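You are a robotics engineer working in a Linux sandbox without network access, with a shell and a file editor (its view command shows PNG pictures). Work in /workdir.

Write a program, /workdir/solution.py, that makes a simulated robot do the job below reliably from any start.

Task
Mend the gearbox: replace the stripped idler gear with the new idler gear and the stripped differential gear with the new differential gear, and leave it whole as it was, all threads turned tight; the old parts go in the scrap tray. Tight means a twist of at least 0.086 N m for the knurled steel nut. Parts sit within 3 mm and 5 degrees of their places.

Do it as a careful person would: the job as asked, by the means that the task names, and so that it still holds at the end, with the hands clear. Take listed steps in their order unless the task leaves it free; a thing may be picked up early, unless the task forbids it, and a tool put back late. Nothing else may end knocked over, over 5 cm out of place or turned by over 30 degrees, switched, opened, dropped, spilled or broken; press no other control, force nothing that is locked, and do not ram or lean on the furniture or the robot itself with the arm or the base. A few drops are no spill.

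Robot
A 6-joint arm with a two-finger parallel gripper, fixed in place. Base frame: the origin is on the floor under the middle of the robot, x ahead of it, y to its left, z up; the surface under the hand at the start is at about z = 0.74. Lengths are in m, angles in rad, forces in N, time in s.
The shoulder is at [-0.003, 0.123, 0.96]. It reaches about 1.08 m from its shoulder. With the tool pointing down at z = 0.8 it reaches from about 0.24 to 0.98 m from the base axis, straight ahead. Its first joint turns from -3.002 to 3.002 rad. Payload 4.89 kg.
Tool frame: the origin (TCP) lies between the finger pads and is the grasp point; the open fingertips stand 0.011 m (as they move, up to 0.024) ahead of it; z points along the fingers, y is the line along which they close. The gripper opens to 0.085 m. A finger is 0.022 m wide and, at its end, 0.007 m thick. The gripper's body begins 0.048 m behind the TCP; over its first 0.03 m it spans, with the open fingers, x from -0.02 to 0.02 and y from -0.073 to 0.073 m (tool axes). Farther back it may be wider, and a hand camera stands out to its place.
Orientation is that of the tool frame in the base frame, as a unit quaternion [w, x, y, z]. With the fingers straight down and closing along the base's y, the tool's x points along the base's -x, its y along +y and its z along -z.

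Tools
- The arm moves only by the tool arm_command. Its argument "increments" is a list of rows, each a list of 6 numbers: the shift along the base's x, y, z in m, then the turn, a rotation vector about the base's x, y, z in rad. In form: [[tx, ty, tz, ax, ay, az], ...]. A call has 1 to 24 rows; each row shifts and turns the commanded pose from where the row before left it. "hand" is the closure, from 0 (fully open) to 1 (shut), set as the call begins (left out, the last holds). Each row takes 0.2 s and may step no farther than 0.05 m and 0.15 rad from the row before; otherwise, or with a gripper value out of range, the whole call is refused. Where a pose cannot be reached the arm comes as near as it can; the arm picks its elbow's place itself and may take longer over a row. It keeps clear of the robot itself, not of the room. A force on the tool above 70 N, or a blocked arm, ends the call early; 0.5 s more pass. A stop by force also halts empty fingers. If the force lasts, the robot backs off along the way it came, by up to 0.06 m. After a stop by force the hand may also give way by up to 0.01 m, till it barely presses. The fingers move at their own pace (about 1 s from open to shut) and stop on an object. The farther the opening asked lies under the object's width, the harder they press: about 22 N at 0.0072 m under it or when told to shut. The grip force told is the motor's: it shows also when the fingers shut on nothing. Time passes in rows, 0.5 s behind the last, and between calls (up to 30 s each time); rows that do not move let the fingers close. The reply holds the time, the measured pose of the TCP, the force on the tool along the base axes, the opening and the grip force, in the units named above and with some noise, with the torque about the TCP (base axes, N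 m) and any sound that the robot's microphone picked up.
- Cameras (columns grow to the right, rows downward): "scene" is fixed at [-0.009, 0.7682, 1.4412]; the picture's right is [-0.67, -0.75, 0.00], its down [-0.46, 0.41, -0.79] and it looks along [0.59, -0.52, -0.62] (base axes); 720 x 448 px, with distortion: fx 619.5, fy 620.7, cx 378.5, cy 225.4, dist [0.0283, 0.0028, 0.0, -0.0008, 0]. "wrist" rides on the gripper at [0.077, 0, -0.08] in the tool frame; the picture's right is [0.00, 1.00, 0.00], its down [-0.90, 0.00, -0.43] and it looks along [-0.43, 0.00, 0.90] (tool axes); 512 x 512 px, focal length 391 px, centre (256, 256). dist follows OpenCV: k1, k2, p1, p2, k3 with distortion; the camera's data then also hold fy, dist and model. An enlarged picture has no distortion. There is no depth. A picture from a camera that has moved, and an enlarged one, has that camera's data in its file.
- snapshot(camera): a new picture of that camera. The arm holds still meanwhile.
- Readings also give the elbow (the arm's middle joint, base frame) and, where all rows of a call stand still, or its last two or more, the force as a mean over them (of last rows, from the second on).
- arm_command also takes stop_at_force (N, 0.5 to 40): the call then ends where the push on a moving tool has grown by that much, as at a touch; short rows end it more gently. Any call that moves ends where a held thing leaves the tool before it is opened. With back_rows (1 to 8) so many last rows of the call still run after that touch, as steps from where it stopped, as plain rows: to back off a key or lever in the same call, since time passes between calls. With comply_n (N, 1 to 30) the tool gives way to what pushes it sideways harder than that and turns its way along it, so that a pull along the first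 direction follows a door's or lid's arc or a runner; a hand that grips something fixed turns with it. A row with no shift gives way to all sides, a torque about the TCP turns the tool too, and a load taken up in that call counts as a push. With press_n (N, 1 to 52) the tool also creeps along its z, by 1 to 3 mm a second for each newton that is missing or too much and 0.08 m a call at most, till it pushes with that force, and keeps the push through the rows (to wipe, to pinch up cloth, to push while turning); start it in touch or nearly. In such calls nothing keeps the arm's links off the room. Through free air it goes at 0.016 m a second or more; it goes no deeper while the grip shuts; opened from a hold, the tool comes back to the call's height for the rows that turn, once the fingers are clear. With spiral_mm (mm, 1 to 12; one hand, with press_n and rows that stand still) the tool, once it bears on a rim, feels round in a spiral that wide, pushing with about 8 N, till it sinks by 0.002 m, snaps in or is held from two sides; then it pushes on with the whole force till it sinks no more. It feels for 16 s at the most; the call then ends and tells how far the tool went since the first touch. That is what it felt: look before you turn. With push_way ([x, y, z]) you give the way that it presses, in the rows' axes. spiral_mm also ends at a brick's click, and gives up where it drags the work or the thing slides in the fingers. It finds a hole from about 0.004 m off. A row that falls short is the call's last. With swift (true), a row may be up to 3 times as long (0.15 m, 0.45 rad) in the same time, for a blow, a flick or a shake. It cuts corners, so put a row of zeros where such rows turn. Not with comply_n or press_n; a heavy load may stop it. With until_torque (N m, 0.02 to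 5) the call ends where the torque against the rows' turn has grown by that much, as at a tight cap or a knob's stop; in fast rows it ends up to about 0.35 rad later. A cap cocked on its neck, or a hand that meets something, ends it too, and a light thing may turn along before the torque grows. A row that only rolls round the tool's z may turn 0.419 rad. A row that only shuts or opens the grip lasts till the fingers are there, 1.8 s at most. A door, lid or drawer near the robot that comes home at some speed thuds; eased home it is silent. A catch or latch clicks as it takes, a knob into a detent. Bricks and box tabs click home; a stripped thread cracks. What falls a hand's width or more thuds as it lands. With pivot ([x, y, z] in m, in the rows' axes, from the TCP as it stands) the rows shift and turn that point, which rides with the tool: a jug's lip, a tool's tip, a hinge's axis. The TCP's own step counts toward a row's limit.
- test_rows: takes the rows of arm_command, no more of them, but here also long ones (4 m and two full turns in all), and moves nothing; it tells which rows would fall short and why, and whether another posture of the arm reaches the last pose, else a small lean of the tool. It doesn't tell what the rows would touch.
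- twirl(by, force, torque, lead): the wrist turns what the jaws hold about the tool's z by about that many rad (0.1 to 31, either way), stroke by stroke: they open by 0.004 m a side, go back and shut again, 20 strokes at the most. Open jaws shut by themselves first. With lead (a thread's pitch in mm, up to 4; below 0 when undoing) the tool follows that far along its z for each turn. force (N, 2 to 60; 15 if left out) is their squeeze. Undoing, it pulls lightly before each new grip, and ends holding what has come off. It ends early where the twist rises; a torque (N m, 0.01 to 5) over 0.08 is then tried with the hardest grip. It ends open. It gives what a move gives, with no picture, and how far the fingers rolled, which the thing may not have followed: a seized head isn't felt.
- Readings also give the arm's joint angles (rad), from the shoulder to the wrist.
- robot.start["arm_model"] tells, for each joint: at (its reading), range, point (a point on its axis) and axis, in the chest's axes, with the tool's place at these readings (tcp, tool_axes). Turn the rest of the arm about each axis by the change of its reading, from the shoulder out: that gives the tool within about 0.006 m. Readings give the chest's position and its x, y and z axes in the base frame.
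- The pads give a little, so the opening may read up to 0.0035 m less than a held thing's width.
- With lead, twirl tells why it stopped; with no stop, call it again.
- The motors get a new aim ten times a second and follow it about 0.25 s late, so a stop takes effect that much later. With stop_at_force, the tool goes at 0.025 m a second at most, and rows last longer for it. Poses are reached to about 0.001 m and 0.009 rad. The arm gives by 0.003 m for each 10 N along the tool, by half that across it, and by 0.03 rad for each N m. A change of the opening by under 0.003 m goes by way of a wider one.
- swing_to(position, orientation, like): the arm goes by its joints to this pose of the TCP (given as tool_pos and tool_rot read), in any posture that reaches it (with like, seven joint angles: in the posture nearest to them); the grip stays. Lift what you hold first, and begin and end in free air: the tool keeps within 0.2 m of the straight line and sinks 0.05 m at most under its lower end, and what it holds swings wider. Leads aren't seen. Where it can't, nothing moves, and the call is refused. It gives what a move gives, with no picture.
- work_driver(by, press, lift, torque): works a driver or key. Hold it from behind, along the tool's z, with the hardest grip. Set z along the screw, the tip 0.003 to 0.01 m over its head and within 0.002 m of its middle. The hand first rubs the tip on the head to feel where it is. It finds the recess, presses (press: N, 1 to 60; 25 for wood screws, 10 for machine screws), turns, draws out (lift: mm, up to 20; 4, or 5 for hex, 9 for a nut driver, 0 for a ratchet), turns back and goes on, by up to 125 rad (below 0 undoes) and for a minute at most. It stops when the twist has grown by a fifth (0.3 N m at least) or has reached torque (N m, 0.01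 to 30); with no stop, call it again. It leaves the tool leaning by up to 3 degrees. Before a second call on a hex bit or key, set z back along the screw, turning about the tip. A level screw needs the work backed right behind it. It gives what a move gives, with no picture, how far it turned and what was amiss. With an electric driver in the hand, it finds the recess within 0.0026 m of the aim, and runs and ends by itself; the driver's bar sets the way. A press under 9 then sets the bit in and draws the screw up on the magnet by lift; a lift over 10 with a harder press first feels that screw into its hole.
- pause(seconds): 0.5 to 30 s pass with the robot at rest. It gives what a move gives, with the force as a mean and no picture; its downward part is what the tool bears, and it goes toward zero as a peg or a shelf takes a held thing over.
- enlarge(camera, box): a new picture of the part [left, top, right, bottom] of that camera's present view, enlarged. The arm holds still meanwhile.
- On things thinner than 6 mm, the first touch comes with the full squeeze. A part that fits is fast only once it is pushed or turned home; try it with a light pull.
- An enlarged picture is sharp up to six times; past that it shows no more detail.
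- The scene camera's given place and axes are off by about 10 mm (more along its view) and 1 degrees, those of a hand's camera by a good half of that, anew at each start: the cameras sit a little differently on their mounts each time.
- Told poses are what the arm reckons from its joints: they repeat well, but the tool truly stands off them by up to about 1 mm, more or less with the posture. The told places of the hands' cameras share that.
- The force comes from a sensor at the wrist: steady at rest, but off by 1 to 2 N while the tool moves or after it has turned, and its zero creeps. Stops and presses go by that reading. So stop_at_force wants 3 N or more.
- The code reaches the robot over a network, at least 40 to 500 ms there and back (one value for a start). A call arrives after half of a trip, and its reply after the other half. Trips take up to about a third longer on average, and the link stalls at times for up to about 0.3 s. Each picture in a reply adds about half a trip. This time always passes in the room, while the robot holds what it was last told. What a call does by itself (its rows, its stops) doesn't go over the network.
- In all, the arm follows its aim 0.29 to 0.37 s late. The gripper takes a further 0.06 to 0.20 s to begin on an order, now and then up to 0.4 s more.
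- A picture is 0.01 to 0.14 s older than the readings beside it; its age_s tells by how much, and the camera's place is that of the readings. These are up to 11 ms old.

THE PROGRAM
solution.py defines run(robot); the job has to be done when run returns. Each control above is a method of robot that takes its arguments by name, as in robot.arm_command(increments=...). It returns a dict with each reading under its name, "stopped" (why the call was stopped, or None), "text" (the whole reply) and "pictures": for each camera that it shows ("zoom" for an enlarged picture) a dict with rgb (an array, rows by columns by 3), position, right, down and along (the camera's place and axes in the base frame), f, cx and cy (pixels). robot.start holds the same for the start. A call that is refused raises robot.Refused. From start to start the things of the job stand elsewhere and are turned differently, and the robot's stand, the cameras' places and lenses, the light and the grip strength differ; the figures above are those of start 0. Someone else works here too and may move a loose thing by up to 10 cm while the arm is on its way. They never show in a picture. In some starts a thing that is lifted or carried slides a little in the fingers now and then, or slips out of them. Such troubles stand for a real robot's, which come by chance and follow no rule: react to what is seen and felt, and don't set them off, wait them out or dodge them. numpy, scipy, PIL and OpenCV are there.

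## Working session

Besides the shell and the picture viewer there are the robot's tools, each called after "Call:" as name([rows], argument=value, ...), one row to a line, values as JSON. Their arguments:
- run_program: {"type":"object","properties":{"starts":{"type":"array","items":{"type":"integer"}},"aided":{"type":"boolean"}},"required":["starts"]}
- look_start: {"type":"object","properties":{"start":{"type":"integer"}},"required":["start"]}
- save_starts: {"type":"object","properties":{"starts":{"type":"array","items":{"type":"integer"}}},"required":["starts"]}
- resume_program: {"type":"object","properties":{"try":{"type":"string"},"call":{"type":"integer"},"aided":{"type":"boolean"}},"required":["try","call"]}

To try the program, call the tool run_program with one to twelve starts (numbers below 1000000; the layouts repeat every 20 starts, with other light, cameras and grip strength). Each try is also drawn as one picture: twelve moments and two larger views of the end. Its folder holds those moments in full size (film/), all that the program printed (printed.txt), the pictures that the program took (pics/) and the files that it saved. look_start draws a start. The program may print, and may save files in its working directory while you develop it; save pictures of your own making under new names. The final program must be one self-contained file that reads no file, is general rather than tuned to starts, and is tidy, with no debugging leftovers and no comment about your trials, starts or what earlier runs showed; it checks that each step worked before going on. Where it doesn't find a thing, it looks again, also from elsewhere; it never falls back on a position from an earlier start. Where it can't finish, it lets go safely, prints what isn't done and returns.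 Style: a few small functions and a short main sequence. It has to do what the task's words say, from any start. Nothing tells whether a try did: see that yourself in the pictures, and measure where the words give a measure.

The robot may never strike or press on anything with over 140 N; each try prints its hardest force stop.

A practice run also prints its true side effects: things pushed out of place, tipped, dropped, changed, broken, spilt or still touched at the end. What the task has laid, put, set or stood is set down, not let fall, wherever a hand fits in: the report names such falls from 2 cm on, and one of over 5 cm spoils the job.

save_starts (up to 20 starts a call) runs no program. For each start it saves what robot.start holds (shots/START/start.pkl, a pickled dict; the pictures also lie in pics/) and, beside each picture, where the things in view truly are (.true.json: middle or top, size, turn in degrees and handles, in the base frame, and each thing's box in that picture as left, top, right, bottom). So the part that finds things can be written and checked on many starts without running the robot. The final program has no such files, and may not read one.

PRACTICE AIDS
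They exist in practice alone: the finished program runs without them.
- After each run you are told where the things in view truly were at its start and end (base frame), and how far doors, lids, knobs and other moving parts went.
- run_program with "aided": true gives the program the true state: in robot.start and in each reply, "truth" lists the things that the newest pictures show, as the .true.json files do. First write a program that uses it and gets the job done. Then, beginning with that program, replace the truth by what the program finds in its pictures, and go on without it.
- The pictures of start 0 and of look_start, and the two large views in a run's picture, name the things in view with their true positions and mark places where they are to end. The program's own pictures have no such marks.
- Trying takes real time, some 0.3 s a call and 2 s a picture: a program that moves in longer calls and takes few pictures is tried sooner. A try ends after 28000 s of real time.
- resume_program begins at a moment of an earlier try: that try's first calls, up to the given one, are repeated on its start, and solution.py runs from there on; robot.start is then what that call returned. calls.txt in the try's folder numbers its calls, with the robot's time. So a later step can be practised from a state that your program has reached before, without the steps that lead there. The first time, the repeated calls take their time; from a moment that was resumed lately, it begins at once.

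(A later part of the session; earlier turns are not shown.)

```bash
cd /workdir && cat src/a_head.py src/b_models.py src/c_vision.py
```

```text
"""Mend the gearbox: strip it, scrap the two worn gears, fit the new ones and build it up again.

Things are found by fitting their known edges to pictures. Poses are 4x4 matrices in the base frame.
A part's origin is the middle of its top. The case's origin is on the board, midway between the cover's
studs, with y toward the shaft. The hand's frame is the tool's, turned so that its z points up.
"""
from contextlib import suppress
from dataclasses import dataclass, replace

import cv2
import numpy as np
from numpy.linalg import inv, norm
from scipy.optimize import least_squares
from scipy.spatial.transform import Rotation as Rot

MM = 0.001
TURN = 2 * np.pi
ACROSS = np.pi / 2  # the hand's yaw on the case at which the fingers close across it


class Trouble(Exception):
    """A step did not work."""


# ---------------------------------------------------------------- geometry

def pose_of(shift=(0, 0, 0), turn=(0, 0, 0)):
    """One pose, or many, from shifts and rotation vectors."""
    shift, turn = np.broadcast_arrays(np.asarray(shift, float), np.asarray(turn, float))
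    pose = np.zeros(shift.shape[:-1] + (4, 4))
    pose[..., :3, :3], pose[..., :3, 3], pose[..., 3, 3] = Rot.from_rotvec(turn.copy()).as_matrix(), shift, 1
    return pose


def upright(place=(0, 0, 0), yaw=0.):
    return pose_of(place, np.multiply.outer(yaw, (0, 0, 1)))


def raised(pose, by):
    return upright((0, 0, by)) @ pose


def at_height(pose, z):
    return raised(pose, z - pose[2, 3])


def carry(pose, points):
    """Points of a frame in its parent's frame; many poses give many sets of points."""
    shift = pose[..., None, :3, 3] if pose.ndim > 2 else pose[:3, 3]
    return np.asarray(points) @ np.swapaxes(pose[..., :3, :3], -1, -2) + shift


def yaw_of(pose):
    return np.arctan2(pose[..., 1, 0] - pose[..., 0, 1], pose[..., 0, 0] + pose[..., 1, 1])


def lean_of(pose):
    return np.arccos(np.clip(pose[2, 2], -1, 1))


def bearing(pose):
    return np.arctan2(pose[..., 1, 3], pose[..., 0, 3])


def wrap(angle, period=TURN):
    return (angle + period / 2) % period - period / 2


def grid(*axes):
    return np.stack(np.meshgrid(*axes, indexing="ij"), -1).reshape(-1, len(axes))


def span(extent, step):
    return np.arange(-round(extent / step), round(extent / step) + 1) * step

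# ---------------------------------------------------------------- what the things look like (sizes in mm)

# How the inside of an edge differs from its outside, as weights on red, green and blue.
BRIGHT, DARK, BLUE, WARM, ANY = (.33, .33, .33), (-.33, -.33, -.33), (-.4, 0, .6), (.6, 0, -.4), (0, 0, 0)


def edge(corners, z, inside, step=3.):
    """Samples along a line that has the inside on its left.

    Each holds a point, the line's direction, the inside's colour and the side that it is seen from (0: any).
    """
    corners, rows = np.array(corners, float), []
    for a, b in zip(corners, corners[1:]):
        count = max(1, round(norm(b - a) / step))
        rows += [[*(a + (b - a) * (i + .5) / count) * MM, z * MM, *(b - a) / norm(b - a), 0, *inside, 0, 0, 0]
                 for i in range(count)]
    return np.array(rows)


def circle(radius, angles, x=0, y=0):
    return np.c_[x - radius * np.sin(angles), y + radius * np.cos(angles)]


def ring(radius, z, inside, x=0, y=0, count=16):
    corners = circle(radius / np.cos(np.pi / count), np.linspace(0, TURN, count + 1), x, y)
    return edge(corners, z, inside, step=99)


def teeth(count, module, z, inside):
    pitch, radius = TURN / count, count * module / 2
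    radii = np.resize(radius + module * np.array([-1.15, 1.05, 1.05, -1.15]), 4 * count + 1)
    angles = (np.arange(count + 1)[:, None] + [-.39, -.16, .16, .39]).ravel()[:4 * count + 1] * pitch
    return edge(circle(radii, angles), z, inside)


def sides(half_x, half_y, y, z, inside, long_x, long_y):
    """The straight middle pieces of a rectangle's four sides."""
    lines = [[(half_x, -long_y), (half_x, long_y)], [(long_x, half_y), (-long_x, half_y)]]
    return np.vstack([edge(np.multiply(line, sign) + (0, y), z, inside, 5) for line in lines for sign in (1, -1)])


def shifted(shape, y, z):
    return shape + np.r_[0, y * MM, z * MM, np.zeros(9)]


def facing(shape, pose):
    """A flat piece of a shape, moved to that pose; it is seen from its upper side only."""
    return np.c_[carry(pose, shape[:, :3]), shape[:, 3:6] @ pose[:3, :3].T, shape[:, 6:9],
                 np.tile(pose[:3, 2], (len(shape), 1))]


@dataclass(eq=False)
class Kind:
    """A sort of part in one of the ways that it can lie."""
    core: np.ndarray  # edges that look much the same however it leans
    outline: np.ndarray  # what tells it from afar
    detail: np.ndarray  # the other edges
    face: np.ndarray  # points that show its colour
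    pitch: float  # the spin after which it looks the same; 0 if it is round
    height: float
    discs: tuple  # what it covers, as seen from above: y, z and radius of each disc
    width: float  # between the pads
    depth: float  # how far below its top the fingertips reach
    grip_y: float = 0.
    turns: tuple = tuple(np.arange(36) * TURN / 36)  # the hand's yaws on it that give a grip
    stances: tuple = (np.eye(4),)  # the ways that it may be turned, as far as they look different from afar
    axis: tuple = (0, 0, 1)  # where its proper top faces
    slant: float = 0.  # the hand's slant on it that serves to tip it over
    upsets: tuple = ()  # the other ways that it can lie
    regrips: tuple = ()  # the same, as it is when gripped in another way

    @property
    def shape(self):
        return np.vstack([self.core, self.detail])

    @property
    def spins(self):
        """Small turns among which one brings its teeth into line."""
        return span(.12, .024) if self.pitch else np.zeros(1)


def flattened(shape):
    return shape * np.r_[1, 1, 0, np.ones(9)]


def overturned(kind, core, **changes):
    """A part that lies upside down, with its flat side on top."""
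    return replace(kind, core=flattened(core), outline=flattened(kind.outline), detail=flattened(kind.detail),
                   face=flattened(kind.face), discs=np.multiply(kind.discs, (1, 0, 1)), axis=(0, 0, -1), **changes)


def leaning(angle, count):
    return tuple(pose_of(turn=np.c_[circle(angle, np.arange(count) * TURN / count), np.zeros(count)]))


def on_side(top, bottom, radius, length):
    """A round part that lies on its ribbed side, from the edges of its two faces."""
    middle, half = upright((0, 0, -radius * MM)), length / 2
    faces = [facing(face, middle @ pose_of((sign * half * MM, 0, 0), (0, sign * TURN / 4, 0)))
             for face, sign in ((top, -1), (bottom, 1))]
    ends = np.vstack([edge([(x, -1), (x, 1)], radius, ANY) for x in (-half, half)])
    ribbed = np.vstack([ends, edge([(-half, 0), (half, 0)], radius, ANY, half)])
    fine, coarse = (np.vstack([facing(strip, middle @ pose_of(turn=(angle, 0, 0))) for angle in angles])
                    for strip, angles in ((ribbed, span(1.8, .14)), (ends, span(1.05, .35))))
    outline = np.vstack([coarse, *[edge([(-half, y), (half, y)], -radius, ANY) for y in (-radius, radius)]])
    kind = Kind(fine, outline, np.vstack(faces), ring(half / 2, 0, ANY), TURN, 2 * radius * MM,
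                ((0, 0, radius),), 2 * radius * MM, (radius + 4) * MM, turns=(0, np.pi), axis=(-1, 0, 0),
                stances=tuple(upright(yaw=np.arange(12) * TURN / 24)))
    return replace(kind, regrips=(replace(kind, width=length * MM, depth=11 * MM, turns=(ACROSS, -ACROSS)),))


HOLES = np.vstack([ring(3.6, -1.8, DARK, x, y) for x, y in circle(16.9, np.arange(6) * TURN / 6)])
HEXAGON = edge(circle(6.3, np.arange(7) * TURN / 6), 0, DARK, .8)
BEARINGS = [np.vstack([ring(10.42, 0, WARM, y=y, count=24), ring(7.35, .8, DARK, y=y)]) for y in (-24, 38)]
RIM = edge([(-12, 54), (-20, 46), *circle(31, np.radians(np.arange(40, 321, 20)), y=-24), (20, 46), (12, 54),
            (-12, 54)], 0, BLUE)
NUT_TOP, NUT_BOTTOM = (np.vstack([ring(8.55, 0, ANY, count=48), ring(hole, 0, ANY)]) for hole in (2.3, 2.75))
IDLER_HUB = np.vstack([ring(5.48, -.7, ANY, count=24), ring(2.75, 0, ANY, count=24)])
DIFF_HUB = np.vstack([ring(6.97, -.55, ANY, count=32), ring(3.23, 0, ANY, count=24)])
IDLER_BUSH, DIFF_BUSH = (np.vstack([ring(radius, 0, ANY, count=24) for radius in radii])
                         for radii in ((4.87, 3.25), (6.3, 3.75)))

NUT = Kind(NUT_TOP, NUT_TOP[::2], NUT_TOP[:0], ring(6, 0, ANY), 0, 12 * MM, ((0, 0, 9),), 18 * MM, 10 * MM)
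SPUR = Kind(np.vstack([HEXAGON, ring(25.5, -1.8, WARM)]),
            np.vstack([ring(26.4, -1.8, WARM, count=32), ring(5.8, 0, DARK)]),
            np.vstack([HOLES, teeth(66, .8, -1.95, WARM)]), ring(22, -1.8, ANY),
            TURN / 6, 10 * MM, ((0, 0, 27),), 53 * MM, 8.5 * MM)
COVER = Kind(np.vstack([RIM[::2], *[b[:24:2] for b in BEARINGS]]), RIM[::2],
             np.vstack([RIM[1::2], *BEARINGS, ring(2.3, 0, DARK, y=-66), ring(2.3, 0, DARK, y=66)]), ring(11, 0, ANY),
             TURN, 18 * MM, ((-66, 0, 7), (-24, 0, 31), (10, 0, 22), (38, 0, 22), (66, 0, 7)), 40 * MM, 15 * MM,
             14 * MM, (ACROSS, -ACROSS), tuple(upright(yaw=np.arange(48) * TURN / 48)))
IDLER = Kind(IDLER_HUB, np.vstack([ring(13.6, -2, ANY, count=24), ring(4, 0, DARK)]), teeth(28, 1, -2, ANY),
             ring(9, -2, ANY), TURN / 28, 14 * MM, ((0, 0, 15),), 27 * MM, 11 * MM)
DIFF = Kind(DIFF_HUB, np.vstack([ring(24.6, -16, ANY, count=32), ring(4, 0, DARK, count=8)]),
            teeth(50, 1, -16, ANY), ring(18, -16, ANY), TURN / 50, 28 * MM, ((0, -16, 26), (0, 0, 7)), 14 * MM, 13 * MM)

NUT.upsets = (overturned(NUT, NUT_BOTTOM, slant=-.3),
              on_side(np.vstack([NUT_TOP[:48], ring(2.3, 0, DARK)]), np.vstack([NUT_TOP[:48], ring(2.75, 0, BRIGHT)]),
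                      9, 12))
SPUR.upsets = (overturned(SPUR, SPUR.core, slant=-.65),)
IDLER.upsets = (overturned(IDLER, IDLER_BUSH, slant=-.45), on_side(shifted(IDLER_HUB, 0, 2), IDLER_BUSH, 14, 12))
DIFF.upsets = (overturned(DIFF, DIFF_BUSH, slant=-.75, width=50 * MM, stances=(np.eye(4), *leaning(.72, 16))),
               on_side(shifted(DIFF_HUB, 0, 16), DIFF_BUSH, 25, 12))
LEANS = np.array([np.eye(4), *leaning(.3, 8), *leaning(.55, 12), *leaning(.8, 20)])

CASE = np.vstack([sides(44.8, 84.8, 2, 7, ANY, 40, 80),
                  *[ring(3.1, 8, DARK, x, y) for x in (-36, 36) for y in (-74, 78)]])
STOPS = sides(51.6, 91.6, 2, 4.7, WARM, 28, 56)
WHOLE = np.vstack([CASE, STOPS, shifted(RIM[RIM[:, 1] < .01], 0, 32), shifted(BEARINGS[0][:24], 0, 32),
                   shifted(DIFF_HUB, -24, 42), shifted(HOLES, 38, 56), shifted(NUT_TOP, 38, 68),
                   shifted(NUT_TOP, -66, 44)])

TABLE_Z, BOARD_THICK, TRAY_FLOOR, BOX_TOP = .74, 9 * MM, 4 * MM, 68 * MM
# Blocks that stand in the way, in the frame of the case or the tray: x, y, half sizes and top.
BOARD, LEAFLET = (25, -3, 115, 300, 0), (290, 50, 100, 300, 250)
CASE_BLOCKS = (BOARD, LEAFLET, (0, 2, 52, 92, 9), (0, 0, 31, 75, 14), (0, -66, 2, 2, 43), (0, 66, 2, 2, 43),
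               (0, -24, 3, 3, 27), (0, 15, 3, 3, 27), (0, 38, 10, 10, 26), (0, 38, 7, 7, 67))
TRAY_BLOCKS = ((0, 0, 55, 65, 4), (-53, 0, 3, 65, 22), (53, 0, 3, 65, 22), (0, -63, 55, 3, 22), (0, 63, 55, 3, 22))
# Points that cover the hand above its fingers: the palm, the camera, the flange and the wrist.
HAND = MM * np.vstack([grid(span(20, 20), span(70, 14), [48]), grid([-95, -65], span(25, 25), [70, 100]),
                       grid(span(40, 20), span(30, 15), np.arange(80, 170, 20)),
                       grid(span(60, 20), span(60, 20), np.arange(190, 310, 20))])
FINGER = MM * grid([-13, 13], [40, 70], [-13, 35])  # the corners of an open finger
# Ranges of (red - blue) / (red + blue), counted from that of the grey board.
STEEL, WHITE, BROWN, ORANGE, NAVY = (-.1, .35), (-.05, .15), (.15, .55), (.3, 2), (-2, -.25)


@dataclass(eq=False)
class Part:
    name: str
    proper: Kind
    tint: tuple
    seat: np.ndarray  # its place, in the case's frame
    pin_top: float  # the height on the case of what it is slid over
    mounted: bool = False  # known to sit in its place; a nut is then tight
    pose: np.ndarray = None  # where it was last known to be
    fallen: bool = False  # it may now lie any way up, and on top of things

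    def __post_init__(self):
        self.kind = self.proper  # how it lay when last seen
        self.tried = []  # the hand's poses that gave no hold on it

    @property
    def kinds(self):
        return (self.proper, *self.proper.upsets) if self.fallen and not self.mounted else (self.kind,)


def make_part(name, kind, tint, y, top, pin_top):
    return Part(name, kind, tint, upright((0, y * MM, top * MM)), pin_top * MM, mounted=True)


def footprint(kind, spare=0.):
    """Points that cover a part's top, and so much to spare round it."""
    points = grid(span(.06, 4 * MM), span(.1, 4 * MM), [0])
    return points[np.any([norm(points - (0, y * MM, 0), axis=1) <= radius * MM + spare
                          for y, _, radius in kind.discs], axis=0)]


def underside(kind):
    return footprint(kind) - (0, 0, kind.height)


def finger_points(kind, spare=0.):
    """Points that cover the fingers' ends, in the hand's frame, as they close on such a part."""
    y = np.linspace(kind.width / 2, kind.width / 2 + 18 * MM + spare, 7)
    return grid(np.linspace(-1, 1, 7) * (11 * MM + spare), np.r_[-y, y], [-fingertips(kind.width)])


def grip_poses(kind, turns, slants):
    """The hand's poses on a part, turned about it and slanted about the line along which the fingers close."""
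    sine = np.abs(np.sin(slants))
    inset = 3 * MM / np.maximum(sine, 3 / 11)  # from the finger's lower corner to the part's middle
    pads = upright(np.c_[0 * sine, kind.grip_y + 0 * sine, inset * sine - kind.depth], turns)
    return (pads @ pose_of(turn=np.outer(slants, (0, 1, 0)))
            @ upright(np.outer(np.sign(slants) * (inset - 11 * MM), (1, 0, 0)) + (0, 0, fingertips(kind.width))))



# ---------------------------------------------------------------- fitting shapes to pictures

GOOD_FIT, FAIR_FIT = .4, .28


class View:
    """A picture and its camera, whose told place is corrected by the mount's error (shift and turn)."""

    def __init__(self, picture, mount=np.zeros(6), grey=0.):
        self.rgb, self.grey = picture["rgb"].astype(np.float32), grey
        self.focal, self.centre = picture["f"], np.array([picture["cx"], picture["cy"]]) - .5
        axes = Rot.from_matrix(np.c_[picture["right"], picture["down"], picture["along"]])
        self.told, self.mount, self.blurred = pose_of(picture["position"], axes.as_rotvec()), mount, {}

    def project(self, points, mount=None):
        mount = self.mount if mount is None else mount
        local = carry(inv(self.told @ pose_of(mount[:3], mount[3:])), points)
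        return local[..., :2] / np.maximum(local[..., 2:], MM) * self.focal + self.centre

    def scale(self, point):
        return self.focal / norm(point - self.told[:3, 3])

    def aim_at(self, z):
        """About where the camera's axis comes down to that height."""
        origin, axis = self.told[:3, 3], self.told[:3, 2]
        return origin + axis * (z - origin[2]) / min(axis[2], -.3)

    def inside(self, pixels):
        return np.all((pixels > 4) & (pixels < np.array(self.rgb.shape[1::-1]) - 5), -1)

    def beside(self, things, points):
        """Those of the points that none of the things, each given by points, hides."""
        mask = np.zeros(self.rgb.shape[:2], np.uint8)
        for thing in things:
            cv2.fillConvexPoly(mask, cv2.convexHull(self.project(thing).astype(np.int32)), 1)
        columns, rows = self.project(points).astype(int).T
        return points[mask[rows, columns] == 0]

    def sample(self, pixels, blur=.7):
        blur = round(max(blur, .7), 1)
        if blur not in self.blurred:
            self.blurred[blur] = cv2.GaussianBlur(self.rgb, (0, 0), blur)
        flat = np.zeros((pixels.size // 1024 + 1, 512, 2), np.float32)
        flat.ravel()[:pixels.size] = pixels.ravel()
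        values = cv2.remap(self.blurred[blur], flat, None, cv2.INTER_LINEAR, borderMode=cv2.BORDER_REPLICATE)
        return values.reshape(-1, 3)[:pixels.size // 2].reshape(pixels.shape[:-1] + (3,))

    def tint(self, points):
        colour = self.sample(self.project(points), 1.5)
        return (colour[..., 0] - colour[..., 2]) / (colour[..., 0] + colour[..., 2] + 10) - self.grey

    def trace(self, shape, pose):
        """The pixels of a shape's samples, outside the picture if they face away, and the outward normals there."""
        pixels = self.project(carry(pose, shape[:, :3]))
        along = self.project(carry(pose, shape[:, :3] + 1e-4 * shape[:, 3:6])) - pixels
        if shape[:, 9:].any():
            pixels[((carry(inv(pose), self.told[None, :3, 3]) - shape[:, :3]) * shape[:, 9:]).sum(-1) < 0] = -99
        return pixels, along[..., ::-1] * (-1, 1) / (norm(along, axis=-1, keepdims=True) + 1e-9)

    def contrast(self, shape, pixels, normals, width):
        """The change of colour, of the expected kind, across each sample and along it."""
        out, side = normals * width, normals[..., ::-1] * (-width, width)
        inner, outer, left, right = (self.sample(pixels + step, .7 * width) for step in (-out, out, side, -side))
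        level, colour = (inner + outer).mean(-1) + 20, shape[:, 6:9]
        across, along = (np.where(colour.any(-1), (change * colour).sum(-1), np.sqrt((change ** 2).mean(-1))) / level
                         for change in (inner - outer, left - right))
        return across, np.abs(along)


def match(views, shape, poses, width):
    """For each pose, how much of the shape's edges the views show there (up to 1), give or take width."""
    scores, batch = [[]], 100000 // len(shape)
    for first in range(0, len(poses), batch):
        some, total = poses[first:first + batch], 0
        for view in views:
            pixels, normals = view.trace(shape, some)
            across, along = view.contrast(shape, pixels, normals, max(1, width * view.scale(poses[:, :3, 3].mean(0))))
            seen = view.inside(pixels)
            value = seen * (across - along) / (np.abs(across) + along + .03)
            total = total + value.sum(-1) / np.maximum(seen.sum(-1), .7 * len(shape))
        scores.append(total / len(views))
    return np.concatenate(scores)


def search(views, shape, pose, width, x=(0,), y=(0,), z=(0,), rx=(0,), ry=(0,), rz=(0,)):
    """The best match among these changes to a pose, or to several; they are in the pose's own axes."""
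    steps = grid(x, y, z, rx, ry, rz)
    changes = pose_of(steps[:, :3], steps[:, 3:] * (1, 1, 0)) @ upright(yaw=steps[:, 5])
    poses = (pose[..., None, :, :] @ changes).reshape(-1, 4, 4)
    return poses[match(views, shape, poses, width).argmax()]


def nearest_edges(view, shape, pose, reach):
    """For each sample the pixel of the nearest fitting edge, its normal, its strength and a tolerance."""
    pixels, normals = view.trace(shape, pose)
    reach = max(1.5, reach * view.scale(pose[:3, 3]))
    offsets = span(1.5 * reach, .15 * reach)
    across, along = view.contrast(shape, pixels + offsets[:, None, None] * normals, normals, max(1, reach / 4))
    value = np.maximum(across - along, 0)[1:-1] * (across[1:-1] >= across[:-2]) * (across[1:-1] > across[2:])
    value = value / (value + .05) * np.exp(-.5 * (offsets[1:-1, None] / reach) ** 2)
    best, each = value.argmax(0), np.arange(len(shape))
    before, top, after = (across[best + k, each] for k in range(3))
    fraction = np.clip(.5 * (before - after) / np.minimum(before - 2 * top + after, -1e-6), -.5, .5)
    found = pixels + (offsets[best + 1] + fraction * .15 * reach)[:, None] * normals
    return found, normals, value[best, each] * view.inside(pixels), np.full(len(shape), reach / 2.5)


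def refine(views, shape, pose, spread, reaches=(1, .6, .4, .4), mount_spread=np.zeros(6)):
    """Fit the pose, within its spread, to the nearest edges; also the views' mount if that has a spread."""
    spread, change, mount = np.r_[spread, mount_spread], np.zeros(12), views[0].mount
    free = np.flatnonzero(spread)

    def misfit(c):
        points = carry(pose @ pose_of(c[:3], c[3:6]), shape[:, :3])
        return ((np.concatenate([view.project(points, mount + c[6:]) for view in views]) - found) * normals).sum(-1)

    for reach in reaches:
        edges = [nearest_edges(view, shape, pose @ pose_of(change[:3], change[3:6]), reach * MM) for view in views]
        found, normals, strength, tolerance = map(np.concatenate, zip(*edges))
        slope = (np.array([misfit(change + 1e-5 * np.eye(12)[i]) for i in free]) - misfit(change)) / 1e-5
        for _ in range(4):
            error = misfit(change)
            weighted = slope * strength / (1 + (error / tolerance) ** 2) ** 2 / (1 + tolerance ** 2)
            change[free] -= np.linalg.solve(weighted @ slope.T + np.diag(spread[free] ** -2.),
                                            weighted @ error + change[free] / spread[free] ** 2)
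        for view in views:
            view.mount = mount + change[6:]
    pose = pose @ pose_of(change[:3], change[3:6])
    return pose, match(views, shape, pose[None], .3 * MM)[0]


def peaks(poses, scores, least, apart, count):
    """The best few poses that lie apart from each other."""
    found, scores = [], scores.copy()
    while len(found) < count and len(scores) and scores.max() > least:
        found.append(poses[scores.argmax()])
        scores[norm(poses[:, :3, 3] - found[-1][:3, 3], axis=1) < apart] = -1
    return found


def floor_in_view(view, z, step):
    """Points of the level plane at this height that the picture shows."""
    middle = view.aim_at(z)
    steps = span(.8 * norm(middle - view.told[:3, 3]), step)
    points = grid(steps + middle[0], steps + middle[1], [z])
    return points[view.inside(view.project(points))]


def tinted(view, points, face, tint):
    """Which of the points have that tint round them."""
    value = np.median(view.tint(points[:, None] + face[::2, :3]), -1)
    return (value > tint[0]) & (value < tint[1])


def stood(points, stances):
    """A pose at each point for each stance."""
    return (upright(points)[:, None] @ np.array(stances)).reshape(-1, 4, 4)


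def coarseness(kind):
    """How far off a part's outline may be and still match."""
    return MM * (4 if kind is COVER else 1.4 if kind.discs[0][2] < 10 else 2.5)


def spot_gearbox(view):
    """Likely poses of the whole gearbox: an orange disc, and beside it a blue one that it may partly hide."""
    points = floor_in_view(view, TABLE_Z + BOARD_THICK + 32 * MM, 4 * MM)
    points = points[np.mean(view.tint(points[:, None] + ring(20, 0, ANY)[:, :3]) < NAVY[1], -1) > .2]
    poses = stood(points, COVER.stances) @ upright((0, 24 * MM, -32 * MM))
    poses = poses[tinted(view, carry(poses, [(0, 38 * MM, 56 * MM)])[:, 0], SPUR.face, ORANGE)]
    shape = np.vstack([shifted(RIM[RIM[:, 1] < .01], 0, 32), shifted(SPUR.outline[:32], 38, 56), STOPS[::2]])
    return peaks(poses, match([view], shape, poses, 3 * MM), .1, .03, 3)


def spot_part(view, kind, tint, points):
    """Poses of such a part with its top at these points, and how well the picture bears each out."""
    poses = stood(points[tinted(view, points, kind.face, tint)], kind.stances)
    return poses, match([view], kind.outline, poses, coarseness(kind))


def rough_poses(views, kind, tint, start):
    """A few likely poses of a part that may lie some way from the start, and may lean."""
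    wide = np.arange(-7, 8) * max(2 * MM, 1.2 * coarseness(kind))
    points = start[:3, 3] + grid(wide, wide, wide)
    points = points[points[:, 2] > TABLE_Z + .75 * kind.height]
    points = points[np.all([tinted(view, points, kind.face, tint) for view in views], 0)]
    poses = stood(points, kind.stances if kind.axis[0] else LEANS @ upright(yaw=yaw_of(start)))
    return peaks(poses, match(views, kind.outline, poses, coarseness(kind)), .2, 6 * MM, 3)


def settle(views, kind, pose):
    """Bring a standing part's rough pose nearer, in place and in lean."""
    for step, lean in ((1.5 * MM, .06), (.5 * MM, .02)):
        near, leans = span(3 * step, step), span(5 * lean, lean)
        pose = search(views, kind.core, pose, .7 * step, near, near, 1.5 * near)
        pose = search(views, kind.outline, pose, MM, rx=leans, ry=leans, rz=kind.spins if kind is COVER else (0,))
    return pose


def fit_standing(views, kind, start, rough):
    """Fits of a part that stands level or leans; its hub counts as much as all its teeth."""
    wide = span(12 * MM, 1.2 * MM)
    level = search(views, kind.core, start, 1.2 * MM, wide, wide, span(12 * MM, 2 * MM))
    for pose in [level] + [settle(views, kind, pose) for pose in [level] + rough]:
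        pose, _ = refine(views, kind.core, pose, (.003, .003, .003, .01, .01, .1), (1.5, 1, .6))
        pose = search(views, kind.shape, pose, .5 * MM, rz=span(min(kind.pitch / 2, .55), .01))
        pose, score = refine(views, kind.shape, pose, (.002, .002, .002, .1, .1, .1 * bool(kind.pitch)))
        yield pose, (score + match(views, kind.core, pose[None], .3 * MM)[0]) / 2


def fit_lying(views, kind, start, rough):
    wide, near = span(8 * MM, MM), span(MM, .5 * MM)
    for turn in np.arange(4) * TURN / 4:
        pose = search(views, kind.shape[::3], (rough + [start])[0], .8 * MM, wide, wide, 2 * wide,
                      rz=turn + span(.13, .13))
        pose = search(views, kind.shape, pose, .4 * MM, near, near, 2 * near, rz=span(.12, .04))
        pose, score = refine(views, kind.shape, pose, (.002, .002, .002, 0, .05, .1))
        yield search(views, kind.detail, pose, .3 * MM, rz=(0, np.pi)), 1.7 * score  # ribs match less than edges


def fit_part(views, part, guess):
    """The ways that a part may lie near the guess, the likeliest first: how well each matches, its kind and pose."""
    fits = []
    for kind in part.kinds:
        start = upright(guess[:3, 3] + (0, 0, kind.height - part.kind.height), yaw_of(guess))
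        rough = rough_poses(views, kind, part.tint, start) if part.fallen else []
        for pose, score in (fit_lying if kind.axis[0] else fit_standing)(views, kind, start, rough):
            shade = np.median([view.tint(carry(pose, kind.face[:, :3])) for view in views])
            if part.tint[0] < shade < part.tint[1] and lean_of(pose) < .9:
                fits.append((score, kind, pose))
    return sorted(fits, key=lambda fit: -fit[0])


def spot_tray(view, floor):
    """The tray's pose if the picture shows all of it, else None."""
    step = 2 * MM
    points = floor_in_view(view, floor + 20 * MM, step)
    red, green, blue = view.sample(view.project(points), 1.5).T
    points = points[(red > 1.8 * green + 5) & (green < 1.4 * blue + 5)]
    if len(points) < 1500:
        return None
    points = points[norm(points - np.median(points, 0), axis=1) < .095]
    (x, y), (a, b), degrees = cv2.minAreaRect(points[:, :2].astype(np.float32))
    whole = .1 < min(a, b) < .125 and .12 < max(a, b) < .145
    return upright((x, y, floor), np.radians(degrees) + (a > b) * TURN / 4) if whole else None


def fit_mount(views, case):
    """From views of the whole gearbox: its pose and how well it matches. Sets the views' mount."""
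    points, pixels = WHOLE[::8, :3], []
    for view in views:
        near = span(30 * MM, 2.5 * MM)
        pose = search([view], WHOLE[::3], case, 2.5 * MM, near, near, span(12 * MM, 6 * MM), rz=span(.08, .04))
        pose, _ = refine([view], WHOLE, pose, (.005,) * 3 + (.02,) * 3, (3, 2, 1.5, 1, .6))
        pixels.append(view.project(carry(pose, points)))

    def placed(change):
        return case @ upright((change[6], change[7], 0), change[8])

    def misfit(change):
        seen = [view.project(carry(placed(change), points), change[:6]) for view in views]
        return np.r_[.1 * np.ravel(np.subtract(seen, pixels)), change[:6] / .01]

    change = least_squares(misfit, np.zeros(9), x_scale=MM, loss="soft_l1", f_scale=.2).x
    for view in views:
        view.mount = change[:6]
    return refine(views, WHOLE, placed(change), (.003, .003, 0, 0, 0, .02), (1.5, 1, .6, .4), np.full(6, .005))


def fit_held(view, kind, hand, load):
    """A held part's pose, about as it was gripped, and how well it matches."""
    starts = hand @ upright(grid([0], span(1.2 * MM, .4 * MM), span(2 * MM, .5 * MM))) @ load
    pose = search([view], kind.shape, starts, .5 * MM, rz=kind.spins)
    return refine([view], kind.shape, pose, (.0002, .0002, .0004, *[.02 if kind.pitch else .005] * 3))
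```

```bash
cd /workdir && cat src/d_arm.py src/e_bench.py
```

```text
# ---------------------------------------------------------------- the arm

OPEN, SHUT = .085, 0.
LEAD = .7 * MM  # a nut's rise for each turn
STILL = [0.] * 6
GAPS = np.array([0, 8.8, 17.2, 25.2, 34.4, 42.4, 51.2, 68.5, 85.3]) * MM
CLOSURES = [1, .9, .8, .7, .6, .5, .4, .2, 0]
TIPS = np.array([24.4, 24.5, 24.6, 24.3, 23.6, 22.7, 21.2, 17.3, 11.3]) * MM


def fingertips(gap):
    """How far the fingertips reach below the hand's origin."""
    return np.interp(gap, GAPS, TIPS)


def rows_along(path):
    turns = Rot.from_matrix(path[1:, :3, :3] @ path[:-1, :3, :3].transpose(0, 2, 1)).as_rotvec()
    return np.c_[np.diff(path[:, :3, 3], axis=0), turns]


class Arm:
    def __init__(self, robot):
        self.robot, self.reading = robot, robot.start
        self.aim = self.pose

    @property
    def pose(self):
        turn = Rot.from_quat(np.roll(self.reading["tool_rot"], -1)) * Rot.from_rotvec((0, np.pi, 0))
        return pose_of(self.reading["tool_pos"], turn.as_rotvec())

    @property
    def gap(self):
        return self.reading["finger_gap"]

    def middle_yaw(self, pose):
        """The hand's yaw at that place with the wrist in the middle of its range."""
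        return self.reading["joint angles"][0] + wrap(bearing(pose) - bearing(self.pose))

    def unwound(self, pose):
        return self.middle_yaw(pose) + wrap(yaw_of(pose) - self.middle_yaw(pose))

    def between(self, start, target, count):
        """Evenly spaced poses from the start to the target, both included."""
        ends = [np.r_[pose[:3, 3], Rot.from_matrix((pose @ upright(yaw=-yaw_of(pose)))[:3, :3]).as_rotvec(),
                      self.unwound(pose)] for pose in (start, target)]
        way = np.linspace(*ends, count + 1)
        return pose_of(way[:, :3], way[:, 3:6]) @ upright(yaw=way[:, 6])

    def reaches(self, *targets):
        """Whether the arm can go straight to each target in turn."""
        rows = np.vstack([rows_along(self.between(*leg, 6)) for leg in zip((self.aim,) + targets, targets)])
        return "fall short" not in self.robot.test_rows(increments=rows.tolist())["text"]

    def command(self, rows, gap=None, **options):
        """Run the rows; False if the call was stopped."""
        if gap is not None:
            options["hand"] = float(np.interp(gap, GAPS, CLOSURES))
        self.reading = self.robot.arm_command(increments=np.array(rows, float).tolist(), **options)
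        short = "out of reach" in self.reading["text"]
        if short:
            self.reading = self.robot.arm_command(increments=rows_along(self.between(self.pose, self.aim, 24)).tolist())
        if short or self.reading["stopped"]:
            self.aim = self.pose
        if short:
            raise Trouble("the arm does not reach that far")
        return not self.reading["stopped"]

    def move(self, target, gap=None, step=.04, **options):
        """Go straight to the target; False if something stopped the hand on the way."""
        shift, turn = 20 * norm(rows_along(self.between(self.aim, target, 20)).reshape(-1, 2, 3), axis=2).max(0)
        rows = np.vstack([rows_along(self.between(self.aim, target, 1 + int(max(shift / step, turn / .14)))), STILL])
        if not all(self.command(some, gap, **options) for some in np.array_split(rows, 1 + (len(rows) - 1) // 24)):
            return False
        self.aim = target
        return True

    def go(self, target, gap=None, **options):
        if not self.move(target, gap, **options):
            raise Trouble(f"the hand was stopped: {self.reading['stopped']}")

    def line_up(self, target):
        """Come down to the target in two guarded legs, each of which makes good the error of the last."""
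        for height in (5 * MM, 0):
            self.aim = self.pose
            self.go(raised(target, height), step=5 * MM, stop_at_force=6)

    def feel(self, z, force=4):
        """Move slowly up or down to that height; True if the hand met something first."""
        return not self.move(at_height(self.aim, z), step=2 * MM, stop_at_force=force)

    def set_gap(self, gap):
        self.command([STILL], gap)

    def roll(self, yaw, gap, rise=0., step=.41, **options):
        """Set the fingers, then turn the wrist alone; False if the call was stopped."""
        turn = yaw - self.unwound(self.aim)
        count = 1 + int(abs(turn) / step)
        self.aim = raised(self.aim, rise) @ upright(yaw=turn)
        return self.command([STILL, [0, 0, rise, 0, 0, 0]] + [[0, 0, 0, 0, 0, turn / count]] * count, gap, **options)

    def twirl(self, yaw, torque):
        """From that yaw, give the nut between the fingers one tightening stroke; True if its twist rose so high."""
        self.roll(yaw, NUT.width + 7 * MM)
        self.reading = self.robot.twirl(by=.9, force=60, torque=torque, lead=LEAD / MM)
        self.aim = self.pose
        return "torque asked" in (self.reading["stopped"] or "")

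    def swing(self, target):
        """Go round the robot to the target, high above the things on the table."""
        level = max(self.aim[2, 3], TABLE_Z + .34)
        self.go(at_height(self.aim, level), OPEN)
        turn = bearing(target) - bearing(self.aim)
        ahead = upright(yaw=-turn) @ at_height(target, level)
        count = 1 + int(abs(turn) / .4)
        for share, pose in zip(np.linspace(0, 1, count + 1)[1:], self.between(self.aim, ahead, count)[1:]):
            self.go(upright(yaw=share * turn) @ pose)


# ---------------------------------------------------------------- knowing where things are

SURVEY = [(x, y, 0) for x in (-.06, -.22) for y in (-.14, .05, -.33, .22)]  # in the case's frame


class Bench:
    """Looks for the things on the bench and keeps track of them."""

    def __init__(self, robot, parts):
        self.robot, self.arm, self.parts = robot, Arm(robot), parts
        self.lens = View(robot.start["pictures"]["wrist"])
        self.camera = inv(self.arm.pose) @ self.lens.told
        self.mount, self.grey = np.zeros(6), 0.
        self.case = self.tray = None
        self.held = self.load = None  # the part in the hand and its pose in the hand's frame

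    @property
    def floor(self):
        return self.case[2, 3]

    def look(self, points=None):
        """A picture from the hand's camera, enlarged on the points if they are given."""
        if points is None:
            return View(self.robot.snapshot(camera="wrist")["pictures"]["wrist"], self.mount, self.grey)
        self.lens.told, size = self.arm.pose @ self.camera, len(self.lens.rgb)
        pixels = self.lens.project(points, self.mount)
        half = int(min(np.ptp(pixels, axis=0).max() / 2 + 36, size / 2))
        middle = np.clip((pixels.min(0) + pixels.max(0)) / 2, half, size - half).astype(int)
        box = np.r_[middle - half, middle + half].tolist()
        return View(self.robot.enlarge(camera="wrist", box=box)["pictures"]["zoom"], self.mount, self.grey)

    def travel(self, target, gap=None):
        """Go to the target, or to as low above it as is safe, passing over all that stands in between."""
        points = np.vstack([HAND, grid(span(11 * MM, 11 * MM), span(.05, .025), [-TIPS.max()])])
        if self.held:
            points = np.vstack([points, carry(self.load, underside(self.held.kind))])
        path = self.arm.between(self.arm.aim, target, 20)
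        points = carry(inv(self.case) @ path, points)
        tall = np.all(np.abs(points[..., :2]) < (.046, .09), -1)
        tall |= any(part.fallen or part.kind is not part.proper for part in self.parts if part is not self.held)
        lifts = np.maximum((np.where(tall, BOX_TOP + 8 * MM, 36 * MM) - points[..., 2]).max(-1), 0)
        stops = [0]
        while stops[-1] < 20:
            ahead = np.arange(1, 21 - stops[-1])
            stops.append(stops[-1] + ahead[((lifts[stops[-1] + ahead] - lifts[stops[-1]] - MM) / ahead).argmax()])
        for index in stops[int(lifts[0] < MM):]:
            self.arm.go(raised(path[index], lifts[index]), gap if index else None, step=.03 if self.held else .045)

    def hover(self, spot, height):
        """Bring the open hand so high over a spot, leaning toward the case if need be; False if it is out of reach."""
        toward = np.cross((0, 0, 1), self.case[:3, 3] - spot[:3, 3])
        for lean in (0, .2, .4, .6):
            hand = pose_of(spot[:3, 3], lean * toward / (norm(toward) + MM)) @ upright((0, 0, height), yaw_of(spot))
            if self.arm.reaches(hand):
                self.travel(hand, OPEN)
                return True
        return False

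    def ground(self, points, margin=0., but=None):
        """The height of what stands under each point, or within the margin of it."""
        heights = np.full(points.shape[:-1], self.floor - BOARD_THICK)
        for frame, blocks in ((self.case, CASE_BLOCKS), (self.tray, TRAY_BLOCKS * (self.tray is not None))):
            for x, y, half_x, half_y, top in np.multiply(blocks, MM):
                within = np.abs(carry(inv(frame), points)[..., :2] - (x, y)) < np.add((half_x, half_y), margin)
                heights[within.all(-1) & (heights < self.floor + top)] = self.floor + top
        for part in self.others(but):
            for y, z, radius in np.multiply(part.kind.discs, MM):
                centre = carry(part.pose, (0, y, z))
                within = norm(points[..., :2] - centre[:2], axis=-1) < radius + margin
                heights[within & (heights < centre[2])] = centre[2]
        return heights

    def headroom(self, points, margin, but):
        """For each set of points, how high it is above all that stands under it."""
        return (points[..., 2] - self.ground(points, margin, but)).min(-1)

    def set_case(self, pose):
        self.case = pose
        for part in self.parts:
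            if part.mounted:
                part.pose = pose @ part.seat

    def find_gearbox(self):
        """Find the whole gearbox, and learn from it how the hand's camera sits."""
        scene = View(self.robot.snapshot(camera="scene")["pictures"]["scene"])
        middle = upright(scene.aim_at(TABLE_Z))
        for guess in [*spot_gearbox(scene), *upright(yaw=[0, .4, -.4, .8, -.8]) @ middle]:
            with suppress(Trouble):
                self.arm.swing(upright(yaw=bearing(guess)) @ upright((np.clip(norm(guess[:2, 3]) - .08, .4, .7), 0, 0)))
                if any(self.calibrate(pose) for pose in spot_gearbox(self.look())):
                    return
        raise Trouble("the gearbox was not found")

    def calibrate(self, guess):
        self.case, self.mount, views = guess, np.zeros(6), []
        for x, y, height, yaw in ((-.08, -.14, .25, 0), (-.06, .05, .25, 0), (0, 0, .15, -ACROSS), (0, 0, .15, 0),
                                  (0, 0, .15, ACROSS)):
            self.hover(guess @ upright((x, y, 0), yaw), height)
            views.append(self.look())
        pose, score = fit_mount(views, guess)
        if score < GOOD_FIT:
            return False
        self.arm.go(pose @ upright((0, 38 * MM, BOX_TOP + fingertips(SHUT) + .025), ACROSS), SHUT)
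        if not self.arm.feel(self.arm.aim[2, 3] - .05):
            raise Trouble("the top of the gearbox was not felt")
        rise = self.arm.pose[2, 3] - fingertips(SHUT) - BOX_TOP - pose[2, 3]
        self.mount = views[0].mount + np.r_[rise * views[0].told[2, :3], 0, 0, 0]
        self.set_case(raised(pose, rise))
        self.grey = np.median(views[0].tint(carry(pose, grid(span(.06, .01), span(.08, .01) - .19, [0]))))
        self.arm.go(raised(self.arm.aim, .04))
        return True

    def find_case(self):
        for place, yaw, reach, step in (((0, 0, .135), 0, 8 * MM, MM), ((0, 0, .135), ACROSS, 8 * MM, MM),
                                        ((-.06, 0, .25), 0, .12, 4 * MM)):
            self.travel(self.case @ upright(place, yaw), OPEN)
            views, near = [self.look()], span(reach, step)
            pose = search(views, np.vstack([CASE, STOPS])[::2], self.case, step, near, near,
                          rz=span(4 * reach, 10 * step))
            pose, score = refine(views, CASE, pose, (.003, .003, 0, 0, 0, .03), (step / MM, 1, .6, .4))
            if score > FAIR_FIT:
                return self.set_case(pose)
        raise Trouble("the case was not found")

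    def survey(self, near, closely=False):
        """Pictures of the bench from above, beginning near that place."""
        if closely and self.hover(upright((*near[:2, 3], self.floor), yaw_of(self.case)), .16):
            yield self.look()
        spots = self.case @ upright(SURVEY)
        for spot in spots[np.argsort(norm(spots[:, :2, 3] - near[:2, 3], axis=1))]:
            if self.hover(spot, .25):
                yield self.look()

    def find_tray(self):
        for view in self.survey(self.case @ upright((0, .2, 0)) if self.tray is None else self.tray):
            pose = spot_tray(view, self.floor)
            if pose is not None:
                self.tray = pose @ upright(yaw=np.pi * (np.cos(yaw_of(pose) - yaw_of(self.case)) < 0))
                return
        raise Trouble("the scrap tray was not found")

    def inspect(self, part, guess, turn=0.):
        """Look at a part closely from two sides; its pose is noted if it is really there."""
        views, yaws = [], yaw_of(self.case) + turn + np.array([-.7, .7])
        for yaw in sorted(yaws, key=lambda yaw: abs(wrap(yaw - yaw_of(self.arm.aim)))):
            if not self.hover(upright(guess[:3, 3], yaw), .125 if part.kind is COVER else .08):
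                return False
            views.append(self.look(carry(guess, footprint(part.kind, 12 * MM * part.fallen))))
        expected = guess is part.pose and not part.fallen
        for score, kind, pose in fit_part(views, part, guess):
            if score > (FAIR_FIT if expected else GOOD_FIT) and not self.is_other_steel(part, kind, pose):
                if lean_of(pose) < (.17 if part.proper is NUT else .06):
                    pose = upright(pose[:3, 3], yaw_of(pose))
                part.kind, part.pose, part.fallen = kind, pose, False
                return True
        return False

    def is_other_steel(self, part, kind, pose):
        """Whether what looks like this nut is another nut or a bearing: off its stud, and inside a known thing."""
        middle = carry(pose, [(0, 0, -kind.height / 2)])
        on_stud = norm(carry(inv(self.case @ part.seat), middle)[0, :2]) < 3 * MM
        return part.proper is NUT and not on_stud and self.headroom(middle, 0, part) < 0

    def others(self, part):
        return [other for other in self.parts if other is not part and other.pose is not None]

    def guesses(self, view, part):
        """Where a picture seems to show the part, the likeliest first; one that fell is likelier near its drop."""
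        things = [carry(view.told @ inv(self.camera), FINGER * (1, side, 1)) for side in (-1, 1)]
        things += [carry(other.pose, ring(12, 0, ANY)[:, :3]) for other in self.others(part)]
        found = []
        for kind in part.kinds:
            for level in self.floor + np.arange(4 if part.fallen else 1) * .02:
                points = view.beside(things, floor_in_view(view, level + kind.height, (4 if kind is COVER else 2) * MM))
                rise = self.ground(points, 12 * MM, part) - level
                poses, scores = spot_part(view, kind, part.tint, points[(rise > -15 * MM) & (rise < .1)])
                if part.fallen and part.pose is not None:
                    scores += .1 * np.exp(-norm(poses[:, :2, 3] - part.pose[:2, 3], axis=1) / .05)
                found.append((raised(poses, part.kind.height - kind.height), scores))
        return peaks(*map(np.concatenate, zip(*found)), .25, .022, 4)

    def find(self, part):
        """Find a part where it was last seen, or else anywhere on the bench."""
        if part.pose is not None and self.inspect(part, part.pose):
            return
        for view in self.survey(self.case @ upright((0, -.14, 0)) if part.pose is None else part.pose, part.fallen):
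            guesses = self.guesses(view, part)
            looks = [(guess, 0) for guess in guesses]
            if part.fallen:  # it may lean away from the camera
                looks += [(guess, turn) for guess in guesses[:1] for turn in (-1.4, 1.4)]
            if any(self.inspect(part, *look) for look in looks):
                return
        part.fallen = True
        raise Trouble(f"the {part.name} was not found")
```

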